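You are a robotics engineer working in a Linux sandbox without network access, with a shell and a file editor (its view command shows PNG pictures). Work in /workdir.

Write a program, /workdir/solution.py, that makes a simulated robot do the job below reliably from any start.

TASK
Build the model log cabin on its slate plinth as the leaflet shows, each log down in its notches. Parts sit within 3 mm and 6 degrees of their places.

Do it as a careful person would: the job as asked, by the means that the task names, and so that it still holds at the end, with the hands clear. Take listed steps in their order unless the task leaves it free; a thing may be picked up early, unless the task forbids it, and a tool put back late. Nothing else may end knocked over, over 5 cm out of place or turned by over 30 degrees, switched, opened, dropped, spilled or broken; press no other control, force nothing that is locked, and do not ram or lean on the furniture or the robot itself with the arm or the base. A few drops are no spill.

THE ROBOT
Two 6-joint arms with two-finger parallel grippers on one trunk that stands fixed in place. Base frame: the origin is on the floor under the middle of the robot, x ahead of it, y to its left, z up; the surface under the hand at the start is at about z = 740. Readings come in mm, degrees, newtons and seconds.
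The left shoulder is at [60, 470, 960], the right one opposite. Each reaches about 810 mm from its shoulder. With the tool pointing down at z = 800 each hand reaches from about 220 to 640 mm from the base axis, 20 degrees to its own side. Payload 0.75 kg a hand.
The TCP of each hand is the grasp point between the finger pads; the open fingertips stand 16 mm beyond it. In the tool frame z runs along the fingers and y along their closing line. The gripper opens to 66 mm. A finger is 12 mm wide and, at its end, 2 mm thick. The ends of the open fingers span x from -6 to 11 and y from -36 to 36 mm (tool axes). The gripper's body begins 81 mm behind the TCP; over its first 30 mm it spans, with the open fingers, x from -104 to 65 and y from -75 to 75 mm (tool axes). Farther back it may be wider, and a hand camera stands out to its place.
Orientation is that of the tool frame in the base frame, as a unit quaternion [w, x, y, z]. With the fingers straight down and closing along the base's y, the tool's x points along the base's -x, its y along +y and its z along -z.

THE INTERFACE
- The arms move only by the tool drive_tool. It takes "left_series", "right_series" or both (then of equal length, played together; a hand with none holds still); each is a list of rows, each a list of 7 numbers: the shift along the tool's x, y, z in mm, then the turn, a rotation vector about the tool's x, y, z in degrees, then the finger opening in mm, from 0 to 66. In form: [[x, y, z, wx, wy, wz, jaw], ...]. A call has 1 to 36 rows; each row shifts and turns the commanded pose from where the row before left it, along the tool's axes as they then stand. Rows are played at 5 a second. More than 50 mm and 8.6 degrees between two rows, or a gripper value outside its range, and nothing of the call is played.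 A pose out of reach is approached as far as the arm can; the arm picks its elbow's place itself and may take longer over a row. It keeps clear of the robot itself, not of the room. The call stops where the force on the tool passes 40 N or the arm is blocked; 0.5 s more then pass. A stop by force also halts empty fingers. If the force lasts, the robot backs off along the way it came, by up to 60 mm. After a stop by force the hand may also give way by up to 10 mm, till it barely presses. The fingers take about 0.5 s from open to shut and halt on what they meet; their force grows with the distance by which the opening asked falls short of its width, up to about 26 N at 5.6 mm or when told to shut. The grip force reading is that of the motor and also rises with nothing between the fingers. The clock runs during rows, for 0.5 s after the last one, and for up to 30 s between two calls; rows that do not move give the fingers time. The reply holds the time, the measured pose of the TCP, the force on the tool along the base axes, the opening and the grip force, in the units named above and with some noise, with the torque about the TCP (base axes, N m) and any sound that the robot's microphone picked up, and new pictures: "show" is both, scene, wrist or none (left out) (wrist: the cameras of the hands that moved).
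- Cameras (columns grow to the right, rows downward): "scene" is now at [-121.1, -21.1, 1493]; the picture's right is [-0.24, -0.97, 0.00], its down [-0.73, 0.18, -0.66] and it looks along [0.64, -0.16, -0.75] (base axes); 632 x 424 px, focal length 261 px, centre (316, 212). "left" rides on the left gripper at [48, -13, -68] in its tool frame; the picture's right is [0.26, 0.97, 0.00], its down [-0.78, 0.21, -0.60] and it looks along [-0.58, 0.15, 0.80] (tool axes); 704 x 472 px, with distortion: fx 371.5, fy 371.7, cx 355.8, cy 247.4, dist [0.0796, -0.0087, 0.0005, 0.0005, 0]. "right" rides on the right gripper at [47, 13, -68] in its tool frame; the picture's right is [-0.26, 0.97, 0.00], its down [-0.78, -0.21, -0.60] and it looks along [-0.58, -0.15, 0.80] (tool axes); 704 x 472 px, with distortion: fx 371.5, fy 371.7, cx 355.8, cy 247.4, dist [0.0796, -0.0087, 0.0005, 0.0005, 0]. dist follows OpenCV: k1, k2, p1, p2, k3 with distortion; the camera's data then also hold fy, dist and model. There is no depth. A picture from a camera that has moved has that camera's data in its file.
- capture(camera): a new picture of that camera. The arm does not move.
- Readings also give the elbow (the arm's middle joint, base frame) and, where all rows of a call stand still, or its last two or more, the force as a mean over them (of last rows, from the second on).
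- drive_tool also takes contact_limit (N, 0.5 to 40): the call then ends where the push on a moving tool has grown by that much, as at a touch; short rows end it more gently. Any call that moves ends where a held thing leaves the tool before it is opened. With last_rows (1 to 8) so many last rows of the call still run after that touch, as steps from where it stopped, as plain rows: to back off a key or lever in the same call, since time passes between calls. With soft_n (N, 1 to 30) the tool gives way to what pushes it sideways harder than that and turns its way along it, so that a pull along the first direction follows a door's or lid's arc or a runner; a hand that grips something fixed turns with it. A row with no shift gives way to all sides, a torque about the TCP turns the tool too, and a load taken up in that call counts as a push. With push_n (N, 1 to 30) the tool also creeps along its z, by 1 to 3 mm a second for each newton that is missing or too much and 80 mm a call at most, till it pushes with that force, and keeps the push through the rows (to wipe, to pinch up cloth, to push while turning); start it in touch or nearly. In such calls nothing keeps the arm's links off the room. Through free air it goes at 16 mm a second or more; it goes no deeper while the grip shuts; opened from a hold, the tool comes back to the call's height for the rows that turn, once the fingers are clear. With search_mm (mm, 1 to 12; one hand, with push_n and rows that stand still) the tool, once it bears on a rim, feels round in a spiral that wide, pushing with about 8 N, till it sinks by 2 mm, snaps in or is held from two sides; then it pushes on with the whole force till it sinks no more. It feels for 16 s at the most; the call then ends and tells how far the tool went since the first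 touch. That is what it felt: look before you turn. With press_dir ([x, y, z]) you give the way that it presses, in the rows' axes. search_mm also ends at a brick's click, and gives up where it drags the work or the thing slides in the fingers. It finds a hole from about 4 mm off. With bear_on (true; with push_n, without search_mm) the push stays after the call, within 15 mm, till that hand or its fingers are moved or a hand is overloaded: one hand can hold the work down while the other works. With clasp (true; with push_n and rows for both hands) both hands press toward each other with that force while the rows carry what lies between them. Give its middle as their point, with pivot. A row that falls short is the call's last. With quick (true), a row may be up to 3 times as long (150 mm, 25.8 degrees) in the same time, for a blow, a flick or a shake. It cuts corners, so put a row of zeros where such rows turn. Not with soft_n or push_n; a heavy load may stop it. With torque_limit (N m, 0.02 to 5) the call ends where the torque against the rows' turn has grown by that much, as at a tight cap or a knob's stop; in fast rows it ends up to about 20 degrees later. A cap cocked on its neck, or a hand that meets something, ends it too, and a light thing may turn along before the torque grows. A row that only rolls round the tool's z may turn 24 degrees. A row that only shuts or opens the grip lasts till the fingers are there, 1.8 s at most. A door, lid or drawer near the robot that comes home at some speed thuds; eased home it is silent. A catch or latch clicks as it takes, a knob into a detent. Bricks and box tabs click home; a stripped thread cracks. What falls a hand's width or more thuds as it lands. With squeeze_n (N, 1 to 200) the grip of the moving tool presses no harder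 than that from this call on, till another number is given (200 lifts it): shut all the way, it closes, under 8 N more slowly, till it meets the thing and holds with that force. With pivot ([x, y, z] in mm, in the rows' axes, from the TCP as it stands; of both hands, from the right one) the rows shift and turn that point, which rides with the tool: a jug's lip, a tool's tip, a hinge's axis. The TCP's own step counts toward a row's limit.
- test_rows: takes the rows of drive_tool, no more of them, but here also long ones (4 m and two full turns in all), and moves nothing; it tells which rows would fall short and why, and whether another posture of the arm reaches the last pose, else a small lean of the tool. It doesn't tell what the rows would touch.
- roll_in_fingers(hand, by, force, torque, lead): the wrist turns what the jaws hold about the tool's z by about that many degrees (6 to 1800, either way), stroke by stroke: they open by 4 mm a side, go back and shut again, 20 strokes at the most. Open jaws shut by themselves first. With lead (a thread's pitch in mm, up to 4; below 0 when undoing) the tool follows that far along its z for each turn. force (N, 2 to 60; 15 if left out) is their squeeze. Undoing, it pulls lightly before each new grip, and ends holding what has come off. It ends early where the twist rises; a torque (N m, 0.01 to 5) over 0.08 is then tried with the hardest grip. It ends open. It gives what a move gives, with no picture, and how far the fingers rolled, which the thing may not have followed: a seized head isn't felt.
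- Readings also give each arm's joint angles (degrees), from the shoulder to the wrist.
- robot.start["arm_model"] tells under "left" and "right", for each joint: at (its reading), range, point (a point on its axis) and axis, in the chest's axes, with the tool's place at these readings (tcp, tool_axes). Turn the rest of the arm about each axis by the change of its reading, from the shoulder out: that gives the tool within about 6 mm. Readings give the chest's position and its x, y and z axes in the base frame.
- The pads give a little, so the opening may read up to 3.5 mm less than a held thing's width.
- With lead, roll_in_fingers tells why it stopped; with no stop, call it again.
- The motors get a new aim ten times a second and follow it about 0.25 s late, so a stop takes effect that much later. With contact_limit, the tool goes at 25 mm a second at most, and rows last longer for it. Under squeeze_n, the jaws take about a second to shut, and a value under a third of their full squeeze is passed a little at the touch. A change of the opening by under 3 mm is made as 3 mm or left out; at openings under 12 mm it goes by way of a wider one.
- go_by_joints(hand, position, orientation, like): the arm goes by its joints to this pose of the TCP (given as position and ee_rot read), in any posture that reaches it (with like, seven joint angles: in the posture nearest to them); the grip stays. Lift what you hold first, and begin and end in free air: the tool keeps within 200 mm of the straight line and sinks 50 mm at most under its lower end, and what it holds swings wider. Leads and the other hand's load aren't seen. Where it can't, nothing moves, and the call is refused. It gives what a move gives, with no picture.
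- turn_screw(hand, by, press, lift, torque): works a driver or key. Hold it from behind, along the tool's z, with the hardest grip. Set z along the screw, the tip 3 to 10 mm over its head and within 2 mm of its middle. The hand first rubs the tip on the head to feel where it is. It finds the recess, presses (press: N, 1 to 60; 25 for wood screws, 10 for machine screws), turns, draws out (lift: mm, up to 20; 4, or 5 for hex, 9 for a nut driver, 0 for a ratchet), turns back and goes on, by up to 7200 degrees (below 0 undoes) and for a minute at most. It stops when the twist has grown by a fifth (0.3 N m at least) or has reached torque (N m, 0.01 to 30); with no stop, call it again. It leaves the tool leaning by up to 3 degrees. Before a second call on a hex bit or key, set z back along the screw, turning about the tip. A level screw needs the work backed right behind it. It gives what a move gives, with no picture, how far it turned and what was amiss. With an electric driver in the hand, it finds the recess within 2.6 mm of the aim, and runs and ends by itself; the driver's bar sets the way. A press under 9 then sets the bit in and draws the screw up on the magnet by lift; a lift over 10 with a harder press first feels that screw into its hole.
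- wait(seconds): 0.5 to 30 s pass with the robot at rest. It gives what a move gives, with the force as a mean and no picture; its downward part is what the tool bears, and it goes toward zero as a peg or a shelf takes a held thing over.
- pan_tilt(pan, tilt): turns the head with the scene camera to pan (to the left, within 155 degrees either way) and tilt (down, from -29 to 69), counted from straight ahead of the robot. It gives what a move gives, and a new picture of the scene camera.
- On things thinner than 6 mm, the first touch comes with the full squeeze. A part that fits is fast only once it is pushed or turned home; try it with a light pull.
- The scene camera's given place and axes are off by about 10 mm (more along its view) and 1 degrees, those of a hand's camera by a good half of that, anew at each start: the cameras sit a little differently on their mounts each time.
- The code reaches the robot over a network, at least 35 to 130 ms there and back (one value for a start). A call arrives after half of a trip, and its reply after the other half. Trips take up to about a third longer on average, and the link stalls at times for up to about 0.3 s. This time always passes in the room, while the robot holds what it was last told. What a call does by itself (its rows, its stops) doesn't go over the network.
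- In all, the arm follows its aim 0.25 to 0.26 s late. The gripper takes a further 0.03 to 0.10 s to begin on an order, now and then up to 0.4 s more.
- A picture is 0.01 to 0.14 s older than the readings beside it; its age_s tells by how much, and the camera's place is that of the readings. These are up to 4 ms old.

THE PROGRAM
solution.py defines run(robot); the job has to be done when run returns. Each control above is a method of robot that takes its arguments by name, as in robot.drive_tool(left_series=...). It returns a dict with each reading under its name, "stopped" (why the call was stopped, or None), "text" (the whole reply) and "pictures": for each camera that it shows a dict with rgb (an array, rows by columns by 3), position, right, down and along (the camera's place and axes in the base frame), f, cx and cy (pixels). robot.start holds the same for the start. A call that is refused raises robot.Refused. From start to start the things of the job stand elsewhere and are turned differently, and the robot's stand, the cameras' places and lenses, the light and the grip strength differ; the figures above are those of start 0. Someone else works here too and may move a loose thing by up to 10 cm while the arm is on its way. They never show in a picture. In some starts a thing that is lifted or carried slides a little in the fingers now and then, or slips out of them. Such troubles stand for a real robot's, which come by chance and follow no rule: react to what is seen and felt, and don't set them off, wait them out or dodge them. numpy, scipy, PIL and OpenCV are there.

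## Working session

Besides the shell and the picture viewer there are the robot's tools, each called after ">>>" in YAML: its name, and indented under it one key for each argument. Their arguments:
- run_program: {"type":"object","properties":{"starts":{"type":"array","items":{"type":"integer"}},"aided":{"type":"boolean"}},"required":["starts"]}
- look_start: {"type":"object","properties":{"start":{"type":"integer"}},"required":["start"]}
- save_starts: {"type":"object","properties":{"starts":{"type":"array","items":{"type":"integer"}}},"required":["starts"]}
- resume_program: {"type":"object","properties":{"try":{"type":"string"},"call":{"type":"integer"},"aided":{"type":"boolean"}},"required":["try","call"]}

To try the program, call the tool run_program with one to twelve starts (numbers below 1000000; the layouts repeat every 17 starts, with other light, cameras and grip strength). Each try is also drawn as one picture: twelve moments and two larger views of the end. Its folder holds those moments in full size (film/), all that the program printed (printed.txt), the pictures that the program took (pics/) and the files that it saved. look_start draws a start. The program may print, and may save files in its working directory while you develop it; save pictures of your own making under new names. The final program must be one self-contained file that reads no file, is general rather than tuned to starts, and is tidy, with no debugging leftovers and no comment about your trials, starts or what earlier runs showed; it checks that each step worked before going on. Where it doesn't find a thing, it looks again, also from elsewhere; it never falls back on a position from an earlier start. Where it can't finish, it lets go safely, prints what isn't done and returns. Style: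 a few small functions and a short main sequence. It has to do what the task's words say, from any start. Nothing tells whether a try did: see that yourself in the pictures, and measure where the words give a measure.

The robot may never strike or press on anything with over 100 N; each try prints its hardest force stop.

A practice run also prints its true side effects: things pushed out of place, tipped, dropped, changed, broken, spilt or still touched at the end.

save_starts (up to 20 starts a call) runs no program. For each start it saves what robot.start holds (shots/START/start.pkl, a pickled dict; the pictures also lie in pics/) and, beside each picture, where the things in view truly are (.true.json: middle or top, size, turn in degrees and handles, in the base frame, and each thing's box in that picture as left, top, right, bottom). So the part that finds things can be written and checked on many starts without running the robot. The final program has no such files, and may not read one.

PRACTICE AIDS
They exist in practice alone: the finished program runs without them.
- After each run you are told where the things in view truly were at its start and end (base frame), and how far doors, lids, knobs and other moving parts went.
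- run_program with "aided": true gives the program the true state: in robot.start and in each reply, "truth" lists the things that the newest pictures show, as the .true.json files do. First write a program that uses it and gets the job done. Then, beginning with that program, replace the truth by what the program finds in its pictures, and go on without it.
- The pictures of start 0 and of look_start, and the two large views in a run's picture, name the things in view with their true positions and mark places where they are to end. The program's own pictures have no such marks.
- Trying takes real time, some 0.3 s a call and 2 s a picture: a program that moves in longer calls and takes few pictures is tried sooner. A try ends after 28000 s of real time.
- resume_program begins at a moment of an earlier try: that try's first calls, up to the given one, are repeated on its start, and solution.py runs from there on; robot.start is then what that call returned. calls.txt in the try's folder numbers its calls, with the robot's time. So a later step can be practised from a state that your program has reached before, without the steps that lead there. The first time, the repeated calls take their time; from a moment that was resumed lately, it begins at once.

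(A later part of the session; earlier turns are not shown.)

```bash
cd /workdir/src && cat e_bench.py f_finding.py
```

```text
# ---------------------------------------------------------------- the bench: what is known, and moving about in it

ROOM = [Thing(Shape([(WOOD, box(2000, 2000, (0, TABLE)))]), np.eye(4)),
        Thing(Shape([(MASK, box((-400, 152), 800, (0, 835))),
                     *((MASK, lathe(r, (835, z)) + (60, y, 0)) for y in (470, -470) for r, z in ((104, 846), (66, 915)))]), np.eye(4))]
KEEP_OFF = Thing(Shape([(MASK, box((-400, 178), 800, (0, 828))),  # where the robot lets no hand go, by its readings
                        *((MASK, lathe(113, (0, 865)) + (60, y, 0)) for y in (470, -470))]), np.eye(4))
UNSEEN = Thing(Shape([(MASK, box(2000, 2000, (0, 880))), (MASK, box((560, 2000), 2000, (0, 1030)))]), np.eye(4))
SITE = Shape([(MASK, box(120, (-107, 83), (0, 185)))])  # the room that the finished cabin takes
GAZES = [(lean, rot(rot(way * Z) @ (lean * X)) @ rot(spin * Z) @ rot(180 * Y)) for spin in range(0, 360, 30)
         for lean, way in [(0, 0), *itertools.product((20, 40, 60, 80), range(0, 360, 30))]]


class Bench:
    """The two arms and the things known to be on the table; built maps the steps done to their parts."""

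    def __init__(self, robot):
        self.robot, self.arms = robot, [Arm(robot, 'right'), Arm(robot, 'left')]
        self.things, self.built, self.room = [], {}, [*ROOM, UNSEEN]

    def other(self, arm):
        return self.arms[arm is self.arms[0]]

    def all(self, kind):
        return [thing for thing in self.things if thing.kind is kind]

    @property
    def plinth(self):
        return self.all(PLINTH)[0]

    @property
    def cabin(self):
        return [self.plinth, *self.built.values()]

    @property
    def loose(self):
        return [thing for thing in self.things if thing.kind.grips and thing not in self.built.values()]

    def seat(self, step):
        return self.plinth.T @ STEPS[step].seat

    def gaps(self, arm, q, jaw, loaded=False, things=None):
        """For each posture, how far the arm stays from each thing."""
        hand, balls = hand_balls(jaw), arm.balls(q, jaw, loaded)
        gaps = [thing.clearance(*balls) for thing in (things or self.things) + self.room if thing is not arm.load]
        return np.stack([*gaps, KEEP_OFF.clearance(apply(arm.fk(q), hand[:, :3]), hand[:, 3])], -1)

    def leeway(self, arm, q):
        """For each posture, how far the arm and its load stay from each thing and from the other arm."""
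        other = self.other(arm)
        aside = between(*arm.balls(q, arm.gap, True), *other.balls(other.q, other.gap, True))
        return np.concatenate([self.gaps(arm, q, max(arm.gap, arm.jaw), True), aside[..., None]], -1)

    def route(self, arm, goal):
        """Postures that lead to the goal with room to spare: as low as may be, or else by some detour."""
        up, ends, tried = np.array([0, -1, 0, 0, 1, 0]), np.array([arm.q, goal]), []
        detours = [np.linspace(*ends, 3) + RANDOM.uniform(0, 20, (3, 1)) * up + RANDOM.normal(0, [[5], [15], [5]], (3, 6))
                   for _ in range(60)]
        need = np.minimum(14, self.leeway(arm, ends).min(0) - 1)
        for way in [ends + rise * up for rise in (0, 5, 10, 16, 24, 34)] + detours:
            way = [*np.clip(way, LOWEST - 4, HIGHEST + 4), goal]
            tried.append((self.leeway(arm, arm.ramp([arm.q, *way], 18)).min(0), way))
            if (tried[-1][0] > need).all():
                break
        leeway, way = max(tried, key=lambda t: min(t[0] - need))
        if len(tried) > 6 or leeway.min() < 8: P('  route', arm.name, len(tried), 'leeway %.1f need %.1f short %.1f' % (leeway.min(), need.min(), max(need - leeway))) ##
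        if (leeway < np.minimum(need - 2, 2)).any():
            raise Failed(f'there is no clear way for the {arm.name} arm')
        return way

    def travel(self, arm, goal):
        """Moves an arm to a posture; the other one goes home first if it is in the way."""
        other = self.other(arm)
        near = between(*arm.balls(np.linspace(arm.q, goal, 8), 66), *other.balls(other.q, 66)).min() < 90
        if near and not other.load and not other.at_home:
            other.move(self.route(other, other.home))
        arm.move(self.route(arm, goal))

    def go_home(self):
        for arm in self.arms:
            if not arm.at_home:
                self.travel(arm, arm.home)

    def snap(self, arm):
        picture = self.robot.capture(camera=arm.name)['pictures'][arm.name]
        if len(arm.colours) < 6:
            arm.colours.append(cv2.blur(picture['rgb'].astype(np.float32), (5, 5))[::5, ::5])
            arm.balance = white_balance(np.vstack(arm.colours))
        note(self) ##
        return View(picture, arm, self.other(arm))

    def viewpoint(self, arm, target, distance, side):
        """The cost and posture of the best look at the target points from that far, as nearly as may be from that side."""
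        leans, turns = map(np.array, zip(*GAZES))
        sight_line, other, points = arm.eye[:3, :3] @ unit(np.array([0, -.27, 1])), self.other(arm), np.atleast_2d(target)
        tools = pose(points.mean(0) - turns @ (arm.eye[:3, 3] + distance * sight_line), turns)
        q, (x, y, z) = arm.solve(tools), apply(inv(tools @ arm.eye), points).T
        hidden = (np.abs(y) > .6 * z) | (np.abs(x) > np.where(y < -.1 * z, .9 * z, .33 * z + .4 * y))
        cost = (strain(q) / 2 + (leans / 35) ** 2 + np.abs(q - arm.q).max(1) / 300 + distance / 40 + 4 * bool(arm.load)
                + 25 * (1 + turns @ sight_line @ unit(side)) + 20 * hidden.mean(0))
        k = np.argsort(cost)[:120]
        cost[k] += 100 * (self.gaps(arm, q[k], 66, True).min(1) < 16)
        cost[k] += 100 * bool(other.load) * (between(*arm.balls(q[k], 66), *other.balls(other.q, 66, True)) < 50)
        return cost[k].min(), q[k[cost[k].argmin()]]

    def look(self, target, distances, sides, arms=None):
        """A list with one view of the target, from the best of these distances and sides; empty if no arm gets there."""
        options = itertools.product(arms or self.arms, np.atleast_1d(distances), np.atleast_2d(sides))
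        (cost, q), arm = min(((self.viewpoint(arm, target, *rest), arm) for arm, *rest in options), key=lambda o: o[0][0])
        if cost > 100:
            return []
        arm.jaw = arm.jaw if arm.load else 66.
        self.travel(arm, q)
        return [self.snap(arm)]


def between(centres, radii, other_centres, other_radii):
    """The least distance between two sets of balls; the first may be a stack of sets."""
    d = cdist(centres.reshape(-1, 3), other_centres) - other_radii
    return (d.min(1).reshape(centres.shape[:-1]) - radii).min(-1)


def side(bearing, slant=22):
    return rot(bearing * Z) @ rot(slant * Y) @ Z


# ---------------------------------------------------------------- finding things

LEVEL, FREE = np.array([1, 1, 1e-4, 1e-4, 1e-4, 1]), np.ones(6)
SEEN = .55  # the share of its outline that a thing must show


def fit_mount(view):
    """Finds how the camera sits on the hand from the fingers in its picture."""
    arm, gap = view.arm, norm(view.fingers[0].T[:3, 3] - view.fingers[1].T[:3, 3])
    both, fits, view.fingers = Shape(finger(1, gap) + finger(-1, gap)), [], []
    while len(fits) < 40 and (len(fits) < 6 or max(share for share, _ in fits) < .55):
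        hand = Thing(both, pose(RANDOM.normal(0, 4 * bool(fits), 3)) @ view.tool)
        fits.append((fit([view], [hand], {hand: doubt([8, 8, 8, .15, .15, .15])}, [(12, 8, 5), (4, 2, 1)])[hand], hand.T))
    arm.mount = inv(max(fits, key=lambda f: f[0])[1]) @ view.T


def guess(eye, ray, witnesses, kind, rest, propped):
    """The pose on this ray from the eye in which the kind best suits the witnesses' colours, resting that way on a floor
    or else propped up on something."""
    def score(poses):
        astray = (unit(apply(poses, points[:60]) - eye) @ unit(ray)).max(1) < .9993
        return sum(canvas.votes(kind, poses) for canvas in witnesses) - 1e3 * astray
    n, points = 6000 if propped else 1200, kind.skin[0][kind.skin[2] == kind.paint]
    R = rot(RANDOM.uniform(0, 360, (n, 1)) * Z) @ rot(RANDOM.laplace(0, 12 * propped, (n, 3))) @ rest
    floor = RANDOM.choice(FLOORS, n) + RANDOM.uniform(0, 125 * propped, n) - (R[:, 2] @ kind.corners.T).min(1)
    spot = np.einsum('nij,nj->ni', R, RANDOM.choice(points, n))
    spreads = [(FREE if propped else LEVEL) * [kind.size / 20, kind.size / 30, 4, 5, 5, 6] * s for s in (2, 1.5, 1, .6, .4, .25)]
    return climb(score, pose(meet(eye, ray, (floor if kind.grips else TABLE) + spot[:, 2]) - spot, R),
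                 spreads + [FREE * s for s in (2, 2, 1) if kind.grips])


def settle(thing, within=2.5):
    """Makes a thing that is about level on one of the floors lie exactly so; tells whether it is."""
    kind = thing.kind
    ups = (kind.rests[:, None] @ kind.alike[:, :3, :3])[:, :, 2].reshape(-1, 3) @ thing.T[:3, :3].T
    T = nudge(thing.T, np.r_[0, 0, 0, np.degrees(np.cross(ups[ups[:, 2].argmax()], Z))])
    above = apply(T, kind.corners)[:, 2].min() - FLOORS if kind.grips else T[2, 3:] - TABLE
    T[2, 3] -= above[np.abs(above).argmin()]
    level = apart(kind, T, thing.T) < within
    thing.T = T if level else thing.T
    return level


def apart(kind, A, B):
    """How far a corner of the kind moves at most between two poses."""
    return norm(apply(A, kind.corners) - apply(B, kind.corners), axis=-1).max(-1)


def refit(thing, views, things, width=5, ways=FREE):
    """Fits one thing to the views; returns the share of its outline that was found."""
    scene = [thing, *(t for t in things if t is not thing)]
    fit(views, scene, {thing: doubt(width * ways)}, [(width, 4), (3, 2)], [thing])
    return fit(views, scene, {thing: doubt(3 * (LEVEL if settle(thing) else FREE))}, [(3, 1.2)], [thing])[thing]


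def mottle(logs, views, things):
    """For each of these guesses at one log, how unevenly lit its faces would be round the notches."""
    sums, count = np.zeros(len(logs)), 1
    for view, end in itertools.product(views, (1, -1)):
        scene = view.scene(things + logs)
        p = apply(scene[logs[0]][1], RANDOM.uniform(-1, 1, (1200, 3)) * [16, 9, 9] + end * (logs[0].kind.high[0] - 22) * X)
        p = p[(p[:, 2] > 20) & view.at(view.valid, view.pixels(p))]
        hits = [cast([scene.pop(log)], p / p[:, 2:]) for log in logs]
        shown = np.max([depth for depth, _, _ in hits], 0) < cast(scene.values(), p / p[:, 2:])[0]
        light = np.log(np.abs(view.at(view.rgb, view.pixels(p[shown]))[:, 0]) + 10)
        for k, (_, _, normals) in enumerate(hits if len(light) > 200 else []):
            face = np.unique(normals[shown] @ [1, 3.1, 7.7], return_inverse=True)[1]
            sums[k] += len(light) * np.log(np.var(light - (np.bincount(face, light) / np.bincount(face))[face]) + 1e-4)
        count += len(light)
    return sums / count


def try_sides(thing, views, things, width=3, ways=FREE):
    """Like refit, but also tries a log on its other sides."""
    if thing.kind not in (LONG, SHORT):
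        return refit(thing, views, things, width, ways)
    others = [t for t in things if t is not thing]
    trials = [Thing(thing.kind, thing.T @ pose(R=roll)) for roll in thing.kind.rests]
    shares = np.array([refit(trial, views, others, width, ways) for trial in trials])
    likely = [.1 * (abs(trial.T[2, 1]) < .38) + .05 * (trial is trials[0]) for trial in trials]
    best = np.argmax(shares + likely - mottle(trials, views, others) / 2)
    P('  sides', thing.kind.name, shares, mottle(trials, views, others), np.array([t.T[2, 2] for t in trials]), best) ##
    thing.T = trials[best].T
    return shares[best]


def overlap(thing, things):
    points = apply(thing.T, thing.kind.skin[0])
    return -min(np.percentile(t.distance(points), 3) for t in things if t is not thing)


def missing(things, kinds):
    return sum(kind.count for kind in kinds) - sum(thing.kind in kinds for thing in things)


def stands(thing):
    """The holder that an upright door or flagpole stands in."""
    return [Thing(STANDS[thing.kind], thing.T)] if thing.kind in STANDS and thing.T[2, 2] > .9 else []


def spot_things(views, things, kinds, propped=False):
    """The things of these kinds that the views show besides the known ones."""
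    canvases, found = [Canvas(view, things + ROOM[1:]) for view in views], []
    for paint, family in itertools.groupby(kinds, lambda kind: kind.paint):
        family, duds = list(family), []
        while missing(things + found, family) > 0 and len(duds) < 14:
            patches = [(canvas, rays, meet(canvas.eye, rays.mean(0), TABLE + 25))
                       for canvas in canvases for rays in canvas.blobs(paint)]
            patches = [p for p in patches if sum(norm(p[2] - dud) < 40 for dud in duds) < 2]
            if not patches:
                break
            canvas, rays, place = max(patches, key=lambda p: len(p[1]) * RANDOM.uniform(.6, 1))
            witnesses = sorted(canvases, key=lambda c: -c.prospect(place) - 9 * (c is canvas))[:16 if paint == PAPER else 7]
            new = explain(canvas.eye, rays[int(len(rays) * RANDOM.uniform(.3, .7))], witnesses, family, things + found, propped)
            new += [stand for thing in new for stand in stands(thing)]
            for thing, canvas in itertools.product(new, canvases):
                canvas.add(thing)
            found += new
            duds += [] if new else [place]
    return found


def explain(eye, ray, witnesses, kinds, things, propped):
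    """A list with the thing that lies on this ray, or with none if colours and outline bear none out."""
    def gain(thing, paint=slice(None)):
        return sum(c.gain(thing)[paint].sum() for c in witnesses)
    guesses = [Thing(kind, guess(eye, ray, witnesses, kind, rest, propped and bool(kind.grips)))
               for kind in kinds for rest in kind.rests[:1 if kind in (LONG, SHORT) else None]]
    guesses += [Thing(g.kind, pose(g.middle, rot(180 * Z)) @ pose(-g.middle) @ g.T) for g in guesses if g.kind in (PLINTH, ROOF)]
    guesses += [Thing(GABLE, pose((*g.middle[:2], FLOORS[1]), rot(np.degrees(np.arctan2(g.T[1, 0], g.T[0, 0])) * Z)))
                for g in guesses if g.kind is SHORT]
    bar = .6 * max(1, *map(gain, guesses))
    shares = {g: refit(g, [c.view for c in witnesses], things + stands(g), 3 + g.kind.size / 25)
              for g in guesses if gain(g) > bar and gain(g, g.kind.paint) > 0}
    P('  explain', *['| %s %d/%d %.2f %s %s' % (g.kind.name, gain(g), gain(g, g.kind.paint), shares[g], g.T[:3, 3].round(), g.T[2, :3]) for g in shares]) ##
    sound = [g for g in shares if shares[g] > SEEN - .1 and gain(g, g.kind.paint) > 0
             and (not g.kind.grips or overlap(g, things + ROOM) < 5)]
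    return sorted(sound, key=lambda g: -gain(g) * shares[g] ** 2 * (4 + settle(g)))[:1]


def calibrate(bench, views, passes):
    """Fits all things that aren't built in to these views; before the building has begun, also the arms' errors."""
    fixed = bench.cabin + bench.arms if bench.built else []
    things = {t: doubt(5 * (LEVEL if settle(t, 2.5 if t.kind.grips else np.inf) else FREE))
              for t in bench.things if t.kind.count and t not in fixed}
    arms = {arm: doubt(ARM_DOUBT) for arm in bench.arms if arm not in fixed}
    return fit(views, bench.things, things | arms | {view: doubt(STEADY + [.4]) for view in views}, passes, things)


def views_around(bench, place, arms):
    return [view for bearing in (180, 270, 0, 90) for view in bench.look(place + 50 * side(bearing, 90), 380, side(bearing), arms)]


def take_bearings(bench):
    """Finds the plinth, and from the views of it how each arm errs."""
    for y in (-200, 200, -500, 500, -350, 0, 350):
        for first in spot_things(bench.look((430, y, TABLE), 400, side(180, 10)), [], [PLINTH]):
            views = [view for arm in bench.arms for view in views_around(bench, first.middle, [arm])]
            seen = {view: plinth.T for view in views for plinth in spot_things([view], [], [PLINTH])}
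            poses = np.array([first.T, *seen.values()])
            plinth = Thing(PLINTH, min(poses, key=lambda T: apart(PLINTH, T, poses).sum()))
            settle(plinth, np.inf)
            views = [view for view in seen if apart(PLINTH, seen[view], plinth.T) < 75]
            P('bearings', [(v.arm.name, round(apart(PLINTH, seen[v], plinth.T))) for v in seen]) ##
            if len(views) > 3 and {view.arm for view in views} == set(bench.arms):
                for view in views:
                    view.error[:6] = offset(plinth.T @ inv(seen[view]) @ view.T, view.T)
                bench.things = [plinth]
                calibrate(bench, views, [(3,), (4, 2), (2, 1)])
                return views
    raise Failed('the plinth is not to be seen')


def check_plinth(bench):
    """Looks whether the plinth is still in its place, and finds it again if not; returns the views."""
    plinth, before = bench.plinth, bench.plinth.T
    views = views_around(bench, plinth.middle, bench.arms)
    share = refit(plinth, views, bench.things)
    P('plinth %.2f' % share, offset(plinth.T, before)) ##
    if share < SEEN:
        plinth.T = next((found.T for found in spot_things(views, [], [PLINTH])), before)
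    for part in bench.built.values():
        part.T = plinth.T @ inv(before) @ part.T
    return views


def sweep(bench, number):
    """Views of the table on both sides of the plinth; each further sweep is wider and from other sides."""
    ys = np.clip(bench.plinth.T[1, 3] + np.linspace(-1, 1, 8 + number) * (420 + 80 * number), -800, 800)
    rows = [(270, 0, ys), (500 + 30 * number, 180, ys[::-1])]
    bench.room = [*ROOM, UNSEEN, Thing(SITE, bench.plinth.T)]
    try:
        return [view for x, bearing, row in rows for k, y in enumerate(row)
                for view in bench.look((x, y, TABLE), 300, side(bearing + 40 * (-1) ** (k + number), 20 + 5 * number))]
    finally:
        bench.room = ROOM


def take_stock(bench, views, propped, lenience):
    """Adds the things that the views show, and keeps those whose outlines bear them out; tells whether the kit adds up."""
    bench.things += spot_things(views, bench.things, KINDS, propped)
    shares = calibrate(bench, views, [(5, 3), (2, 1.2)])
    P('survey', ' | '.join('%s %.2f' % (t.kind.name, shares[t]) for t in shares if t not in bench.cabin and t.kind.count)) ##
    usual = np.median([shares[t] for t in bench.loose] or 0)
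    sure = [t for t in shares if t not in bench.cabin and missing(bench.things, [t.kind]) >= 0
            and shares[t] > max(SEEN, usual * {LONG: .88, SHORT: .88, GABLE: .8}.get(t.kind, 0)) - lenience]
    bench.things = bench.cabin + sure + [stand for thing in sure for stand in stands(thing)]
    return not missing(bench.things, KINDS)


def survey(bench, views):
    """Finds all loose things anew, looking again until the kit adds up."""
    bench.go_home()
    views, number = views + sweep(bench, 0), 0
    bench.things = bench.cabin + [t for t in bench.loose if Thing(SITE, bench.plinth.T).distance([t.middle]) < 0]
    while not any(take_stock(bench, views, propped, .04 * number) for propped in (False, False, True)) and number < 3:
        number += 1
        views += sweep(bench, number)
    for part in bench.loose:
        try_sides(part, sorted(views, key=lambda view: norm(view.T[:3, 3] - part.middle))[:6], bench.things)
```

```bash
cd /workdir/src && cat g_planning.py h_skills.py
```

```text
# ---------------------------------------------------------------- choosing grips

HOPELESS = 90.  # no plan may cost more


def crowding(gaps):
    return np.maximum(3 - gaps, 0) ** 2 / 3


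def back(T, distance):
    return T @ pose(-distance * Z)


def raised(T, height):
    return pose(height * Z) @ T


def access(bench, arm, tools, jaws, things):
    """What it costs to work at each tool pose with the jaws that wide, among these things."""
    q = arm.solve(np.array([tools, back(tools, 25), back(tools, 60), raised(tools, 50)]))
    cost = strain(q).max(0) + 3 * (1 + tools[..., 2, 2])
    cost[(cost > 25) | (tools[..., 2, 2] > .3)] = np.inf
    for jaw in np.unique(jaws):
        k = np.isfinite(cost) & (jaws == jaw)
        if k.any():
            cost[k] += crowding(np.min([bench.gaps(arm, p[k], jaw, things=things) for p in q[:3]], 0)).sum(-1)
    return cost


@cache
def passing(kind):
    """What it costs to take a part in each way (second and third index) out of each grip (first index)."""
    balls = np.array([hand_balls(width) for width in kind.widths])
    centres, radii = apply(kind.tools, balls[..., :3]), balls[0, :, 3]
    gaps = np.array([between(centres, radii, holder, radii) for holder in centres[0]])
    facing = np.einsum('gi,sti->gst', kind.tools[0, :, :3, 2], kind.tools[..., :3, 2])
    return np.where(gaps > 2, 8 + kind.costs + crowding(gaps - 5) + 2 * np.maximum(facing + .6, 0) ** 2, np.inf)


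def prospects(bench, part, seat):
    """For each arm and grip, what it costs to get the part to its seat: at once, and by way of the other hand."""
    kind, things = part.kind, [t for t in bench.things if t is not part]
    direct = {arm: access(bench, arm, seat @ kind.tools, kind.widths + 16, things).min(0) for arm in bench.arms}
    onward = {arm: np.inf for arm in bench.arms}
    for _ in range(3):
        onward = {bench.other(arm): (passing(kind) + np.minimum(direct[arm], onward[arm])).min((1, 2)) for arm in bench.arms}
    return direct, onward


def plan_pick(bench, parts, seat):
    """The best of these parts to pick, with the arm (its jaws set), the grip and the tool's pose in the part's frame.
    A log or gable may be taken a little canted, as the fingers turn it square."""
    kind, options = parts[0].kind, []
    cants = (np.arange(-21, 22, 7) if kind.paint == LOG else np.zeros(1))[:, None, None]
    tools = nudge(kind.tools @ pose(PAD), cants[..., None] * np.r_[0 * X, X]) @ pose(-PAD)
    for part in parts:
        direct, onward = prospects(bench, part, seat)
        floor = Thing(ROOM[0].kind, pose((apply(part.T, kind.corners)[:, 2].min() - TABLE) * Z))
        for arm, more in itertools.product(bench.arms, (16, 7)):
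            cost = (access(bench, arm, part.T @ tools, kind.widths + more, [floor, *bench.things])
                    + np.minimum(direct[arm], onward[arm]) + kind.costs + (cants / 6) ** 2 + 14 / more)
            for k in zip(*np.unravel_index(np.argsort(cost, None)[:40], cost.shape)):
                options.append((cost[k], part, arm, k[2], kind.widths[k[2]] + more, tools[k]))
    for cost, part, arm, grip, jaw, tool in sorted((o for o in options if o[0] < HOPELESS), key=lambda o: o[0]):
        if abs(arm.jaw - jaw) > 1:
            arm.set_jaw(jaw)
        if arm.allows([arm.solve(pose(-2 * X) @ back(part.T @ tool, d)) for d in (60, 30, -3)]):
            P('plan', arm.name, kind.name, part.T[:3, 3], 'cost %.1f grip %d jaw %.0f' % (cost, grip, jaw), arm.solve(part.T @ tool), (part.T @ tool)[:3, 2], 'cant %.0f' % norm(offset(tool, kind.tools[:, grip])[:, 3:], axis=1).min()) ##
            return part, arm, grip, tool
    raise Failed(f'there is no way to grip the {kind.name}')


def plan_pass(bench, giver, worth):
    """The giver's posture for handing its part over, the taker's grip, and the taker's pose in the part's frame."""
    taker, kind, options = bench.other(giver), giver.load.kind, []
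    costs = passing(kind)[giver.grip] + worth
    places = pose(RANDOM.uniform((300, -90, 840), (420, 90, 1000), (4000, 3)), Rotation.random(4000, RANDOM).as_matrix())
    q, away = giver.solve(places), giver.solve(back(places, 80))
    ease = np.maximum(strain(q), strain(away)) + (places[:, 2, 3] - TABLE) / 40 + np.abs(q - giver.q).max(1) / 100
    k = np.argsort(ease)[:700]
    k = k[bench.gaps(giver, np.array([q[k], away[k]]), 50, True).min((0, 2)) > 28]
    for twin, grip in zip(*np.unravel_index(np.argsort(costs, None)[:16], costs.shape)):
        tools = places[k] @ giver.hold @ kind.tools[twin, grip]
        p = taker.solve(np.array([tools, back(tools, 90)]))
        cost = costs[twin, grip] + ease[k] + strain(p).max(0) + np.abs(p[0] - taker.q).max(1) / 100 + np.ptp(p, axis=0).max(1) / 30
        options += [(cost[j], q[k[j]], p[:, j], grip, kind.tools[twin, grip]) for j in np.argsort(cost)[:20]]
    things = [t for t in bench.things if t is not giver.load]
    for cost, q, p, grip, tool in sorted(options, key=lambda o: o[0]):
        if cost < HOPELESS and bench.gaps(taker, p, 50, things=things).min() > 28:
            P('pass', 'cost %.1f grip %d' % (cost, grip), q, p[0], giver.tool(q)[:3, 3]) ##
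            return q, grip, tool
    raise Failed(f'there is no way to hand the {kind.name} over')


# ---------------------------------------------------------------- handling the parts

SLIDING = np.array([1, 0, 1, 0, 1, 0])  # the ways in which a part can shift and turn between the fingers
PEG = 8  # a part that goes deeper than this into its seat fits it closely


def lag(owed, step, gone):
    """How far the aim has run ahead since the tool last followed it freely."""
    return 0 if gone > max(.6 * step, .8) else max(owed + step - gone, 0)


def steer(arm, goal, way, stride, within=np.inf, point=PAD, press=12):
    """Creeps along the way, in steps that shrink to the stride, till a point of the tool is at the goal and that nearly
    in line, or till the aim has run press mm ahead. Returns how far the tool stays short."""
    (ahead, off), owed = arm.to_go(goal, way, point), 0
    for _ in range(20):
        if owed > press or ahead < .25 * stride + .3 and norm(off[:3]) < within:
            break
        step, before = np.clip(ahead, 0, max(stride, .35 * ahead)), ahead
        arm.creep(step * way, off, point)
        ahead, off = arm.to_go(goal, way, point)
        owed, within = lag(owed, step, before - ahead), within * (1.12 if step < 1 else 1)
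        P('    creep %.1f -> %.1f owed %.1f' % (step, ahead, owed), off) ##
    return ahead


def withdraw(arm, way, distance, slowly=10):
    """Moves away in a straight line, slowly for the first mm."""
    start = arm.pose
    arm.take_up_slack(way)
    steer(arm, pose(slowly * way) @ start, way, 3)
    if steer(arm, pose(distance * way) @ start, way, distance / 2, press=20) > 20:
        raise Failed(f'the {arm.name} hand does not come free')


def sink(arm, target, touch, hover):
    """Lowers the load till it is less than hover mm above the target, or the aim runs touch mm ahead of it. A peg that
    catches on the rim feels round in a spiral till it goes in, and then keeps to that line; other parts would drag the
    cabin along, and stop."""
    entry, point, goal = arm.load.kind.entry, arm.hold[:3, 3], target @ inv(arm.hold)
    arm.take_up_slack(-Z)
    steer(arm, raised(goal, entry + 7), -Z, 3, 1.2, point)
    ahead, owed, caught, aside, inside = arm.to_go(goal, -Z, point)[0], 0, 0, 0 * X, entry < PEG
    for _ in range(90):
        limit = touch if ahead < entry + 2.5 else 8
        caught = caught + 1 if owed > limit else caught * (entry > PEG)
        if ahead < hover or caught > (2 if entry < PEG else 40) or owed > limit and ahead < entry / 4:
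            break
        if owed > limit and not inside:
            aside = rot(140 * caught ** .5 * Z) @ X * .35 * (caught - 1) ** .5
        step, before = np.clip(limit + .5 - owed, .1, 1.4), ahead
        arm.creep(-step * Z, arm.to_go(pose(aside) @ goal, -Z, point)[1], point)
        ahead, off = arm.to_go(goal, -Z, point)
        owed = lag(owed, step, before - ahead)
        if ahead < entry - 4 and not inside:
            aside, inside = -off[:3], True
        P('    sink %.1f -> %.1f owed %.1f caught %d' % (step, ahead, owed, caught), off, aside[:2], Rec.last[arm.name + '_wrist_force']) ##
    P('  SUNK %.1f caught %d' % (ahead, caught), arm.to_go(goal, -Z, point)[1]) ##


def slid(hold, slide):
    return nudge(pose(PAD), slide * SLIDING) @ pose(-PAD) @ hold


def grasp(arm, part, grip, tool, T):
    """Goes in along the fingers to the part, which is at T, shuts them, and checks that they hold it."""
    goal, width = T @ tool, part.kind.widths[grip]
    arm.take_up_slack(goal[:3, 2])
    steer(arm, back(goal, 20), goal[:3, 2], 8, 1.5)
    if steer(arm, goal, goal[:3, 2], 3, press=7) < 4:
        arm.set_jaw(0)
    P('  gap', arm.gap, width) ##
    if not -4.5 < arm.gap - width < 3:
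        let_go(arm, max(arm.gap, width + 8), 60)
        raise Failed(f'the fingers missed the {part.kind.name}')
    usual, holds = inv(part.kind.tools[0, grip]), inv(arm.pose) @ T @ part.kind.alike
    hold = holds[apart(part.kind, holds, usual).argmin()]
    arm.load, arm.grip, arm.hold = part, grip, slid(usual, offset(hold @ inv(usual) @ pose(PAD), pose(PAD)))


def let_go(arm, jaw, distance):
    arm.load = None
    arm.set_jaw(jaw)
    withdraw(arm, -arm.pose[:3, 2], distance)


def refit_load(arm, views, things, tries, unsure=()):
    """Finds from the views how the load sits in the fingers, also trying whether it has slid. An unsure view's own
    place is fitted along with it."""
    part, tool, fits = arm.load, views[0].tool, []
    unknowns = {part: doubt([5, .3, 3, 1, 4, .6], tool[:3, :3])} | {view: doubt([2.5] * 3 + [.5] * 3 + [.2]) for view in unsure}
    while len(fits) < tries and (len(fits) < 4 or max(f[0] for f in fits) < SEEN):
        part.T = tool @ slid(arm.hold, RANDOM.normal(0, [6, 0, 3, 0, 10, 0]) * bool(fits))
        for view in unsure:
            view.error = np.zeros(7)
        share = fit(views, things, unknowns, [(14, 8), (6, 4), (3, 2), (1.2,)], [part])[part]
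        fits.append((share - apart(part.kind, part.T, tool @ arm.hold) / 250, part.T, views[-1].error))
    share, part.T, views[-1].error = max(fits, key=lambda f: f[0])
    P('  hold %.2f %.2f' % (fits[0][0], share), offset(inv(tool) @ part.T, arm.hold), *(v.error for v in unsure), 'call', Rec.n) ##
    if share < .25:
        raise Failed(f'the {part.kind.name} does not show in the hand')
    arm.hold = inv(tool) @ part.T


def pick(bench, parts, seat):
    """Picks one of these parts up; returns the arm that holds it."""
    for _ in range(4):
        part, arm, grip, tool = plan_pick(bench, parts, seat)
        bench.travel(arm, arm.solve(back(part.T @ tool, 60)))
        before = part.T
        share = try_sides(part, [bench.snap(arm)], bench.things, 8, LEVEL if settle(part) else FREE)
        P('  seen %.2f' % share, offset(part.T, before), 'call', Rec.n) ##
        if share < SEEN - .1:
            break
        if apart(part.kind, part.T @ part.kind.alike, before).min() < 6:
            grasp(arm, part, grip, tool, part.T)
            withdraw(arm, Z, 50, part.kind.entry + 4)
            return arm
        bench.travel(arm, arm.home)
    raise Failed(f'the {part.kind.name} is not where it was')


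def hand_over(bench, giver, worth):
    """Passes the part to the other hand; returns that arm."""
    taker, part = bench.other(giver), giver.load
    posture, grip, tool = plan_pass(bench, giver, worth)
    bench.travel(giver, posture)
    taker.jaw = part.kind.widths[grip] + 20
    bench.travel(taker, taker.solve(back(part.T @ tool, 90)))
    taker.move([taker.solve(back(part.T @ tool, 55))])
    own, facing = bench.snap(giver), bench.snap(taker)
    reckoned = facing.T
    refit_load(giver, [own, facing], bench.things, 20, [facing])
    grasp(taker, part, grip, tool, reckoned @ inv(facing.T) @ part.T)
    let_go(giver, giver.gap + 20, 80)
    bench.travel(giver, giver.home)
    return taker


def rise(kind, T, seat):
    """How far the highest corner stands above its place."""
    return (apply(T, kind.corners) - apply(seat, kind.corners))[:, 2].max()


def bearing_seat(bench, step):
    """The step's seat as the parts that bear it now stand, with the play in the notches used to bring it home."""
    kind, seat, bearers = STEPS[step].kind, bench.seat(step), STEPS[step].bearers
    drifts = [bench.built[s].T @ inv(bench.seat(s)) for s in bearers]
    if len(drifts) < 2:
        return drifts[0] @ seat if drifts else seat
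    spots = apply(seat, np.clip(apply(inv(seat), [bench.seat(s)[:3, 3] for s in bearers]), kind.low, kind.high))
    moves, levers = np.array([apply(*pair) for pair in zip(drifts, spots)]) - spots, spots - spots.mean(0)
    drift = LEVEL * np.r_[moves.mean(0), np.degrees(np.cross(levers, moves).sum(0)) / (levers ** 2).sum()]
    return nudge(seat, drift - np.clip(drift, -.4, .4))


def take_aim(bench, step, twin, side_view, tries):
    """From the carrying hand's own view and the other's from the side, finds how the part sits in the fingers, and
    where its seat and its place in the leaflet are as that arm reckons."""
    arm = bench.other(side_view.arm)
    view = bench.snap(arm)
    reckoned, views = view.T, {view: doubt([1.2, 1.2, 1, .25, .25, .3, .2]), side_view: doubt([5, 5, 5, 1, 1, 1, .2])}
    share = fit([side_view], bench.things, {side_view: views[side_view]}, [(14, 8), (6, 4), (3, 2)], [bench.plinth])[bench.plinth]
    if share < .35:
        raise Failed('the plinth is not where it was')
    parts = {part: doubt(.5 * LEVEL) for part in bench.built.values()}
    fit(views, bench.things, views | parts, [(5, 3), (3, 2), (1.2,)], bench.cabin)
    P('  cabin %.2f' % share, view.error[:6], side_view.error[:6]) ##
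    shift = reckoned @ inv(view.T)
    side_view.error[:6] = offset(shift @ side_view.T, side_view.arm.camera(side_view.q, side_view.arm.error))
    refit_load(arm, [view, side_view], bench.things, tries)
    seats = shift @ np.array([bearing_seat(bench, step), bench.seat(step)]) @ twin
    P('  aim: vs nominal', offset(arm.hold, inv(arm.load.kind.tools[0, arm.grip])), 'seat', inplinth(bench, seats[0], seats[1]), 'part', inplinth(bench, arm.load.T, seats[1]), 'rise %.1f' % rise(arm.load.kind, arm.load.T, seats[0])) ##
    return seats


def place(bench, arm, step):
    """Lowers the held part into its seat, and lets go once it is seen to be in. A part that rests on others is first
    brought to its very place, just short of bearing on them, which also draws the cabin straight."""
    part, kind, seat, other = arm.load, arm.load.kind, bench.seat(step), bench.other(arm)
    jaw, things = kind.widths[arm.grip] + 16, [t for t in bench.things if t is not part]
    twin = kind.alike[access(bench, arm, seat @ kind.alike @ inv(arm.hold), jaw, things).argmin()]
    bench.travel(arm, arm.solve(raised(seat @ twin, kind.entry + 36) @ inv(arm.hold)))
    sights = np.vstack([apply(t.T, t.kind.skin[0][:40]) for t in (part, bench.plinth)])
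    for side_view in bench.look(sights, (230, 270, 320, 380), [s * arm.pose[:3, 1] + .4 * Z for s in (1, -1)], [other]):
        P('  watch', other.q, arm.pose[:3, :3].T @ (side_view.T[:3, 3] - part.middle)) ##
        for touch in (2.3, 3.5, 4.7):
            sink(arm, take_aim(bench, step, twin, side_view, 20)[0], touch, 1.8 if STEPS[step].bearers else -2)
            seat, true_place = take_aim(bench, step, twin, bench.snap(other), 1)
            if rise(kind, part.T, seat) < 3 + kind.entry / 7:
                if STEPS[step].bearers:
                    steer(arm, raised(true_place, .8) @ inv(arm.hold), -Z, 1, .4, arm.hold[:3, 3], 2)
                    P('  STRAIGHTENED', inplinth(bench, part.T, true_place)) ##
                let_go(arm, jaw, 45 + kind.entry)
                part.T = part.T @ inv(twin)
                return
            withdraw(arm, Z, 36, 6)
            side_view = bench.snap(other)
    raise Failed(f'the {kind.name} does not go in')


def put_down(bench, arm):
    """Lays the held part on a free spot of the table."""
    kind, n = arm.load.kind, 3000
    R = rot(RANDOM.uniform(0, 360, (n, 1)) * Z) @ RANDOM.choice(kind.rests, n) @ RANDOM.choice(kind.alike, n)[:, :3, :3]
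    spots = RANDOM.uniform((270, -400, FLOORS[2]), (520, 400, FLOORS[2]), (n, 3)) + bench.plinth.T[1, 3] * Y
    tools = pose(spots - (R[:, 2] @ kind.corners.T).min(1)[:, None] * Z, R) @ inv(arm.hold)
    cost = strain(arm.solve(np.array([tools, raised(tools, 40)]))).max(0) + 6 * (1 + tools[:, 2, 2])
    k = np.argsort(cost)[:400]
    gaps = bench.gaps(arm, arm.solve(tools[k]), arm.gap + 16, True)
    tool = tools[k[np.argmin(cost[k] + crowding(gaps).sum(1) + np.maximum(30 - gaps, 0).sum(1) / 3)]]
    bench.travel(arm, arm.solve(raised(tool, 40)))
    arm.take_up_slack(-Z)
    steer(arm, tool, -Z, 8)
    steer(arm, raised(tool, -20), -Z, 3, press=7)
    let_go(arm, arm.gap + 16, 45)
```

```bash
cd /workdir/src && cat i_main.py x_rec.py c_arm.py
```

```text
# ---------------------------------------------------------------- the job

TOLERANCE = 2.9


def get_ready(bench):
    """Brings both arms home and finds how their cameras sit and tint."""
    for arm in bench.arms[::-1]:
        arm.jaw = 30.
        arm.move([arm.home])
        arm.resync()
        fit_mount(bench.snap(arm))


def inspect(bench, step, limit):
    """Looks at a built part, and at its fellow in the course, from three sides; strikes off what is out of place by
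    more than the limit. Tells whether all is well."""
    steps = [s for s in bench.built if STEPS[s].kind is STEPS[step].kind and STEPS[s].bearers == STEPS[step].bearers]
    middle, size = np.mean([bench.built[s].middle for s in steps], 0), STEPS[step].kind.size
    views = [view for bearing in ((-150, -90, -30) if STEPS[step].kind is DOOR else (-150, -30, 90))
             for view in bench.look(middle, 130 + .6 * size, bench.plinth.T[:3, :3] @ side(bearing, 35))]
    unknowns = ({part: doubt([.7, .7, .2, .15, .15, .5]) for part in bench.built.values()}
                | {bench.built[s]: doubt(3 * FREE) for s in steps} | {bench.plinth: doubt([.3, .3, .3, .12, .12, .1])}
                | {view: doubt([1, 1, 1, .3, .3, .3, .2]) for view in views})
    shares = fit(views, bench.things, unknowns, [(6, 4), (3, 2), (1.2,)], bench.cabin)
    if shares[bench.plinth] < .35:
        raise Failed('the plinth is not where it was')
    for s in steps:
        part, ideal = bench.built[s], Thing(STEPS[s].kind, bench.seat(s))
        P('INSPECT', s, part.kind.name, '%.2f %.2f' % (shares[part], shares[bench.plinth]), offset(inv(bench.plinth.T) @ part.T, STEPS[s].seat), 'off %.1f rise %.1f' % (norm(part.middle - ideal.middle), rise(part.kind, part.T, ideal.T)), 'call', Rec.n) ##
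        if shares[part] < SEEN - .15 or norm(part.middle - ideal.middle) > limit or rise(part.kind, part.T, ideal.T) > 2.8:
            del bench.built[s]
    P('  ALL', ' '.join('%.1f' % norm(t.middle - Thing(t.kind, bench.seat(s)).middle) for s, t in sorted(bench.built.items())), 'tilt', np.degrees(bench.plinth.T[:2, 2]), 'z %.1f' % bench.plinth.T[2, 3]) ##
    return all(s in bench.built for s in steps)


def build(bench, step, limit):
    """Fetches the step's part, unless a hand holds it already, and sets it in its place on the parts that bear it."""
    kind, seat = STEPS[step].kind, bench.seat(step)
    P('STEP', step, kind.name, 'call', Rec.n, 'time', Rec.time, 'cpu %.0f' % time.process_time(), time.strftime('%X')) ##
    arm = next((arm for arm in bench.arms if arm.load), None) or pick(bench, clear_site(bench, kind), seat)
    part = arm.load
    direct, onward = prospects(bench, part, seat)
    while direct[arm][arm.grip] > onward[arm][arm.grip]:
        taker = bench.other(arm)
        arm = hand_over(bench, arm, np.minimum(direct[taker], onward[taker]))
    place(bench, arm, step)
    bench.built[step] = part
    if not inspect(bench, step, limit):
        raise Failed(f'a {kind.name} is out of place')
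    bench.go_home()


def clear_site(bench, kind):
    """Takes away what has strayed onto the cabin; returns the parts of this kind to choose from."""
    strays = sorted((t for t in bench.loose if norm((t.middle - bench.plinth.T[:3, 3])[:2]) < 90), key=lambda t: t.middle[2])
    while strays and [t.kind for t in strays] != [kind]:
        put_down(bench, pick(bench, strays[-1:], strays.pop().T))
    parts = strays or [t for t in bench.loose if t.kind is kind]
    if not parts:
        raise Failed(f'no {kind.name} is to be seen')
    return parts


def stand_back(bench):
    """Brings both arms home from wherever they stopped, the empty hands first."""
    for arm in sorted(bench.arms, key=lambda arm: bool(arm.load)):
        with suppress(Failed, bench.robot.Refused):
            arm.set_jaw(0 if arm.load else arm.gap + 8)
        if not arm.at_home and bench.leeway(arm, arm.q).min() < 14:
            ways = np.array([Z, Z if arm.load else -arm.pose[:3, 2]])
            leeway = bench.leeway(arm, arm.solve(pose(ways[:, None] * np.arange(5, 50, 10)[:, None]) @ arm.pose))
            with suppress(Failed, bench.robot.Refused):
                withdraw(arm, ways[np.minimum(leeway, 14).sum((1, 2)).argmax()], 45)
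        with suppress(Failed, bench.robot.Refused):
            arm.resync()
        with suppress(Failed, bench.robot.Refused):
            bench.travel(arm, arm.home)


def review(bench):
    """Inspects every part that nothing rests on, and what lay under those that are struck off; tells whether all is well."""
    count, done = len(bench.built), set()
    while steps := set(bench.built).difference(done, *(STEPS[s].bearers for s in bench.built)):
        inspect(bench, max(steps), TOLERANCE)
        done.add(max(steps))
    return len(bench.built) == count


def recover(bench, patient):
    """Gets back to a known state. A part that is still held stays in the hand, if patient."""
    loaded = [arm for arm in bench.arms if arm.load]
    if not (loaded and patient):
        for arm in loaded:
            put_down(bench, arm)
        views = check_plinth(bench)
        review(bench)
        survey(bench, views)


def assemble(bench):
    """Builds step by step, and starts afresh from what there is after each trouble."""
    troubles = []
    while len(troubles) < 20 and troubles.count(len(bench.built)) < 7:
        try:
            if troubles:
                stand_back(bench)
            if not bench.things:
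                get_ready(bench)
                survey(bench, take_bearings(bench))
            elif troubles:
                recover(bench, troubles.count(troubles[-1]) % 3 > 0)
            while len(bench.built) < len(STEPS):
                checkpoint(bench) ##
                first_go = max(troubles, default=-2) < len(bench.built) - 1
                build(bench, min(set(range(len(STEPS))) - set(bench.built)), TOLERANCE - .5 * first_go)
            if review(bench):
                return
            raise Failed('a part has come out of place')
        except (Failed, ValueError, bench.robot.Refused) as trouble:
            P('TROUBLE', trouble, 'call', Rec.n, '' if isinstance(trouble, Failed) else traceback.format_exc()) ##
            print(f'Trouble: {trouble}')
            troubles.append(len(bench.built))
            if len(troubles) >= TROUBLES or troubles.count(troubles[-1]) >= 4: return ##


def finish(bench):
    """Lays down what is still held, clears the hands and tells what is left to do."""
    stand_back(bench)
    for arm in bench.arms:
        if arm.load:
            with suppress(Failed, bench.robot.Refused):
                put_down(bench, arm)
            stand_back(bench)
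    left = [step.kind.name for k, step in enumerate(STEPS) if k not in bench.built]
    print('Not in place: ' + ', '.join(left) if left else 'The cabin is built.')
    P('END', left, 'call', Rec.n) ##


def run(robot):
    robot = Rec(robot) ##
    bench = Bench(robot)
    assemble(bench)
    finish(bench)


import pickle, time, os, traceback
cv2.setNumThreads(1)
np.set_printoptions(suppress=True, linewidth=200, precision=2)
_OUT = None
TROUBLES = 9
def P(*a):
    global _OUT
    _OUT = _OUT or open('out.txt', 'w')
    print(*a, file=_OUT, flush=True)
class Rec:
    n = time = 0
    def __init__(s, robot):
        s.r = robot; s.start = robot.start; s.Refused = robot.Refused; s.f = open('rec.pkl', 'wb'); s.put('start', {}, s.start)
    def put(s, name, k, r):
        r = dict(r); r['pictures'] = {c: dict(p, rgb=cv2.imencode('.png', p['rgb'])[1]) for c, p in r.get('pictures', {}).items()}
        if name == 'capture':
            os.makedirs('st', exist_ok=True); pickle.dump(r.pop('pictures')[k['camera']] | dict(name=k['camera']), open('st/%d.pic' % Rec.n, 'wb'))
        pickle.dump((name, k, r), s.f); s.f.flush()
    def __getattr__(s, name):
        def call(**k):
            r = getattr(s.r, name)(**k); Rec.n += 1; Rec.last = r; Rec.time = r.get('time', Rec.time); s.put(name, k, r); return r
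        return call
NAMED = {k.name: k for k in KINDS + list(STANDS.values())}
FIXED = dict(r0=ROOM[0], r1=ROOM[1], unseen=UNSEEN, site=SITE)
class Pk(pickle.Pickler):
    def persistent_id(s, o):
        if isinstance(o, Kind): return o.name
        if isinstance(o, Rec): return 'robot'
        if o is ROOM: return 'room'
        if isinstance(o, list) and o and getattr(o[0], 'ndim', 0) == 3: return 'colours'
        if isinstance(o, (Thing, Shape)) and o in FIXED.values(): return next(k for k in FIXED if FIXED[k] is o)
        if isinstance(o, type) and o.__name__ in ('Bench', 'Arm', 'Thing', 'View'): return o.__name__
def checkpoint(bench):
    Pk(open('bench_%d.pkl' % Rec.n, 'wb')).dump(bench)
def note(bench):
    os.makedirs('st', exist_ok=True); Pk(open('st/%d.pkl' % Rec.n, 'wb')).dump(bench)
def restore(path, robot):
    u = type('U', (pickle.Unpickler,), dict(persistent_load=lambda s, k: (NAMED | FIXED | dict(colours=[0] * 6, robot=robot, room=ROOM, Bench=Bench, Arm=Arm, Thing=Thing, View=View))[k]))
    return u(open(path, 'rb')).load()
def inplinth(bench, A, B):
    return offset(inv(bench.plinth.T) @ A, inv(bench.plinth.T) @ B)
_run = run
def run(robot):
    try: _run(robot)
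    except Exception: P('CRASH', traceback.format_exc())


# ---------------------------------------------------------------- the arms

LOWEST, HIGHEST = np.array([-170, -60, 18, -165, 12, -168]), np.array([170, 76, 160, 165, 120, 168])
SAG = np.array([0, 1.1, .2, 0, 0, 0])  # how far a joint hangs behind its aim
SLACK = np.array([.6, 1.3, .7, .3, .3, .3])  # how far a joint's aim must turn back before the joint follows
BODY = np.array([(x, y, -99, 23) for x in (-20, 20) for y in range(-58, 59, 29)]
                + [(50, -8, -76, 24), (50, 8, -76, 24), (-50, 0, -112, 35), (-78, 0, -108, 35), (-70, 0, -140, 35),
                   (0, 0, -135, 48), (0, 0, -170, 48), (0, 0, -205, 45)])


def hand_balls(gap):
    """Balls (x, y, z, radius) in the tool frame that cover the hand."""
    balls = []
    for back in (1.2, 4, 8, 13, 20, 29, 40, 54, 70, 86):
        radius, half = min(1.05 + .215 * back, 14), max(8.5, 5.5 + .282 * back)
        balls += [(2.6 - .04 * back + x * (half - .8 * radius), y * (gap / 2 + radius), 16 - back, radius)
                  for x in (-1, 0, 1) for y in (-1, 1)]
    return np.vstack([balls, BODY])


def strain(q):
    """What a posture costs: more near full stretch or a straight wrist, infinite beyond the joints' ranges."""
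    cost = (np.maximum(55 - q[..., 2], 0) / 15) ** 2 + (np.maximum(30 - q[..., 4], 0) / 15) ** 2 + (q[..., 5] / 160) ** 6
    return np.where(((q > LOWEST) & (q < HIGHEST)).all(-1), cost, np.inf)


class Arm:
    """One arm. q holds the joint angles as read and aim as commanded; error is what the pictures have taught about
    the arm's base, the zeros of its joints and the camera's mount."""

    def __init__(self, robot, name):
        self.robot, self.name = robot, name
        model = robot.start['arm_model'][name]
        points = np.vstack([np.array(model['point'])[[1, 3, 5]], model['tcp']])
        self.shoulder = points[0] + robot.start['chest position']
        self.lengths = norm(np.diff(points, axis=0), axis=1)
        self.error, self.jaw = np.zeros(18), 66.
        self.load = self.grip = self.hold = None
        self.read(robot.start)
        self.aim = self.q
        self.mount = inv(self.pose) @ camera_pose(robot.start['pictures'][name])
        self.colours, self.balance = [], None
        self.home = self.ik(pose((340, .68 * self.shoulder[1], 980), rot(180 * Y)))

    def elbow_and_wrist(self, q):
        a = np.radians(q)[..., None]
        out = np.cos(a[..., 0, :]) * X + np.sin(a[..., 0, :]) * Y
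        upper, fore = (np.sin(t) * out + np.cos(t) * Z for t in (a[..., 1, :], a[..., 1, :] + a[..., 2, :]))
        elbow = self.shoulder + self.lengths[0] * upper
        return elbow, elbow + self.lengths[1] * fore

    def fk(self, q):
        wrist = rot(q[..., 3:4] * X) @ rot(q[..., 4:5] * Y) @ rot(q[..., 5:] * X)
        R = rot(q[..., :1] * Z) @ rot((q[..., 1:2] + q[..., 2:3] - 90) * Y) @ wrist @ rot(90 * Y)
        return pose(self.elbow_and_wrist(q)[1] + self.lengths[2] * R[..., 2], R)

    def ik(self, T):
        upper, fore, hand = self.lengths
        w = T[..., :3, 3] - hand * T[..., :3, 2] - self.shoulder
        bend = np.arccos(np.clip(((w ** 2).sum(-1) - upper ** 2 - fore ** 2) / (2 * upper * fore), -1, 1))
        lean = np.arctan2(norm(w[..., :2], axis=-1), w[..., 2]) - np.arctan2(fore * np.sin(bend), upper + fore * np.cos(bend))
        q = np.degrees(np.stack([np.arctan2(w[..., 1], w[..., 0]), lean, bend], -1))
        R = rot((90 - q[..., 1:2] - q[..., 2:]) * Y) @ rot(-q[..., :1] * Z) @ T[..., :3, :3] @ rot(-90 * Y)
        wrist = [np.arctan2(R[..., 1, 0], -R[..., 2, 0]), np.arccos(np.clip(R[..., 0, 0], -1, 1)),
                 np.arctan2(R[..., 0, 1], R[..., 0, 2])]
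        return np.concatenate([q, np.degrees(np.stack(wrist, -1))], -1)

    def base(self, error):
        return nudge(pose(self.shoulder), error) @ pose(-self.shoulder)

    def camera(self, q, error):
        return self.base(error) @ self.fk(q + error[..., 6:12]) @ nudge(np.eye(4), error[..., 12:]) @ self.mount

    def tool(self, q):
        """Where the tool truly is at these readings."""
        return self.base(self.error) @ self.fk(q + self.error[6:12])

    def solve(self, T):
        """The readings at which the tool truly is at T."""
        return self.ik(inv(self.base(self.error)) @ T) - self.error[6:12]

    @property
    def eye(self):
        return nudge(np.eye(4), self.error[12:]) @ self.mount

    @property
    def pose(self):
        return self.tool(self.q)

    @property
    def at_home(self):
        return norm(self.q - self.home) < 6

    def balls(self, q, gap, loaded=False):
        """Centres, for each posture, and radii of balls that cover the hand, the forearm and maybe the load."""
        hand = hand_balls(gap)
        if loaded and self.load:
            hand = np.vstack([hand, np.c_[apply(self.hold, self.load.kind.skin[0][:150]), np.full(150, 2)]])
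        forearm = np.linspace(*self.elbow_and_wrist(q), 7, axis=-2)[..., 1:-1, :]
        return np.concatenate([apply(self.tool(q), hand[:, :3]), forearm], -2), np.r_[hand[:, 3], [40] * 5]

    def read(self, reply):
        facing = Rotation.from_quat(np.roll(reply[self.name + '_ee_rot'], -1)).as_matrix()
        self.q = self.ik(pose(reply[self.name + '_position'], facing))
        self.gap = reply[self.name + '_finger_gap']
        if self.load:
            self.load.T = self.pose @ self.hold

    def ramp(self, postures, stride=45):
        """Steps, each short enough for one row, from the first of these postures through the others."""
        path = []
        for a, b in itertools.pairwise(postures):
            T = self.fk(np.linspace(a, b, 11))
            shift, swing = 10 * norm(offset(T[1:], T[:-1]).reshape(-1, 2, 3), axis=2).max(0)
            path += list(np.linspace(a, b, 2 + int(max(shift, 5.5 * swing, 4 * np.abs(b - a).max()) / stride))[1:])

    def rows(self, path):
        T = self.fk(np.array([self.aim, *path]))
        steps = offset(inv(T[:-1]) @ T[1:], np.eye(4)).round(5)
        return {self.name + '_series': np.c_[steps, np.full(len(path), self.jaw)].tolist()}

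    def play(self, aims, stride=45):
        """Drives through these aims, and checks that nothing stopped the arm and that the load is still held."""
        path = self.ramp([self.aim, *aims], stride)
        for first in range(0, len(path), 36):
            leg = path[first:first + 36]
            reply = self.robot.drive_tool(**self.rows(leg))
            self.read(reply)
            self.aim = self.q - SAG if reply['stopped'] else leg[-1]
            if reply['stopped']: P('STOPPED', reply['text']) ##
            if self.load and self.gap < self.load.kind.widths[self.grip] / 3:
                self.load = None
                raise Failed(f'the {self.name} hand lost its part')
            if reply['stopped']:
                raise Failed(f'the {self.name} arm stopped: {reply["stopped"]}')

    def move(self, postures):
        """Goes through these postures, allowing for sag and friction."""
        path = self.ramp([self.q, *postures], 40)
        aims = path - SAG + SLACK / 2 * np.tanh(5 * np.diff([self.q, *path], axis=0))
        self.play([*aims, aims[-1]])

    def set_jaw(self, gap):
        self.jaw = float(np.clip(gap, 0, 66))
        self.play([self.aim] * 2)

    def resync(self):
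        """Makes sure that the robot's aim is the one reckoned here, which a stop leaves in doubt."""
        T = self.fk(self.aim)
        self.read(self.robot.go_by_joints(hand=self.name, position=T[:3, 3].tolist(),
                                          orientation=np.roll(Rotation.from_matrix(T[:3, :3]).as_quat(), 1).tolist()))

    def allows(self, postures):
        """Whether the robot would go through these postures without meeting itself."""
        path = self.ramp([self.aim, *postures])
        return not any('fall short' in key for key in self.robot.test_rows(**self.rows(path[::-len(path) // 30][::-1])))

    def to_go(self, goal, way, point):
        """How far a point of the tool has yet to go along the way, and the nudge that would bring it into line."""
        off = offset(goal @ pose(point), self.pose @ pose(point))
        return off[:3] @ way, off - np.r_[(off[:3] @ way) * way, 0, 0, 0]

    def take_up_slack(self, way):
        """Turns the aims of the big joints till each one that a move along the way needs has begun to follow."""
        onward = (self.solve(pose(way) @ self.pose) - self.q) * [1, 1, 1, 0, 0, 0]
        behind = np.sign(onward) * (np.abs(onward) > .06)
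        for _ in range(12):
            if not behind.any():
                break
            step, before = .2 * SLACK + np.maximum(behind * (self.q - SAG - self.aim), 0), self.q
            self.play([self.aim + step * behind])
            P('    slack', behind[:3], self.aim - self.q, self.pose[:3, 3]) ##
            behind *= behind * (self.q - before) < .4 * step

    def creep(self, step, off, point):
        """One short step that also makes up for a part of the nudge off. Friction holds the big joints back, so
        small errors are left to the wrist."""
        aim = self.tool(self.aim) @ pose(point)
        lever, axis = aim[:3, 3] - self.elbow_and_wrist(self.aim)[1], aim[:3, 2]
        spin = (off[3:] @ axis) * axis
        tilt = unit(off[3:] - spin) * max(norm(off[3:] - spin) - .6, 0)
        lean = .7 * np.degrees(np.cross(lever, off[:3])) / (lever @ lever)
        mend = .75 * off if norm(off[:3]) > 2.2 else .45 * np.r_[off[:3], spin + tilt + lean]
        self.play([self.solve(nudge(pose(step) @ aim, mend) @ pose(-point))], 8)
```

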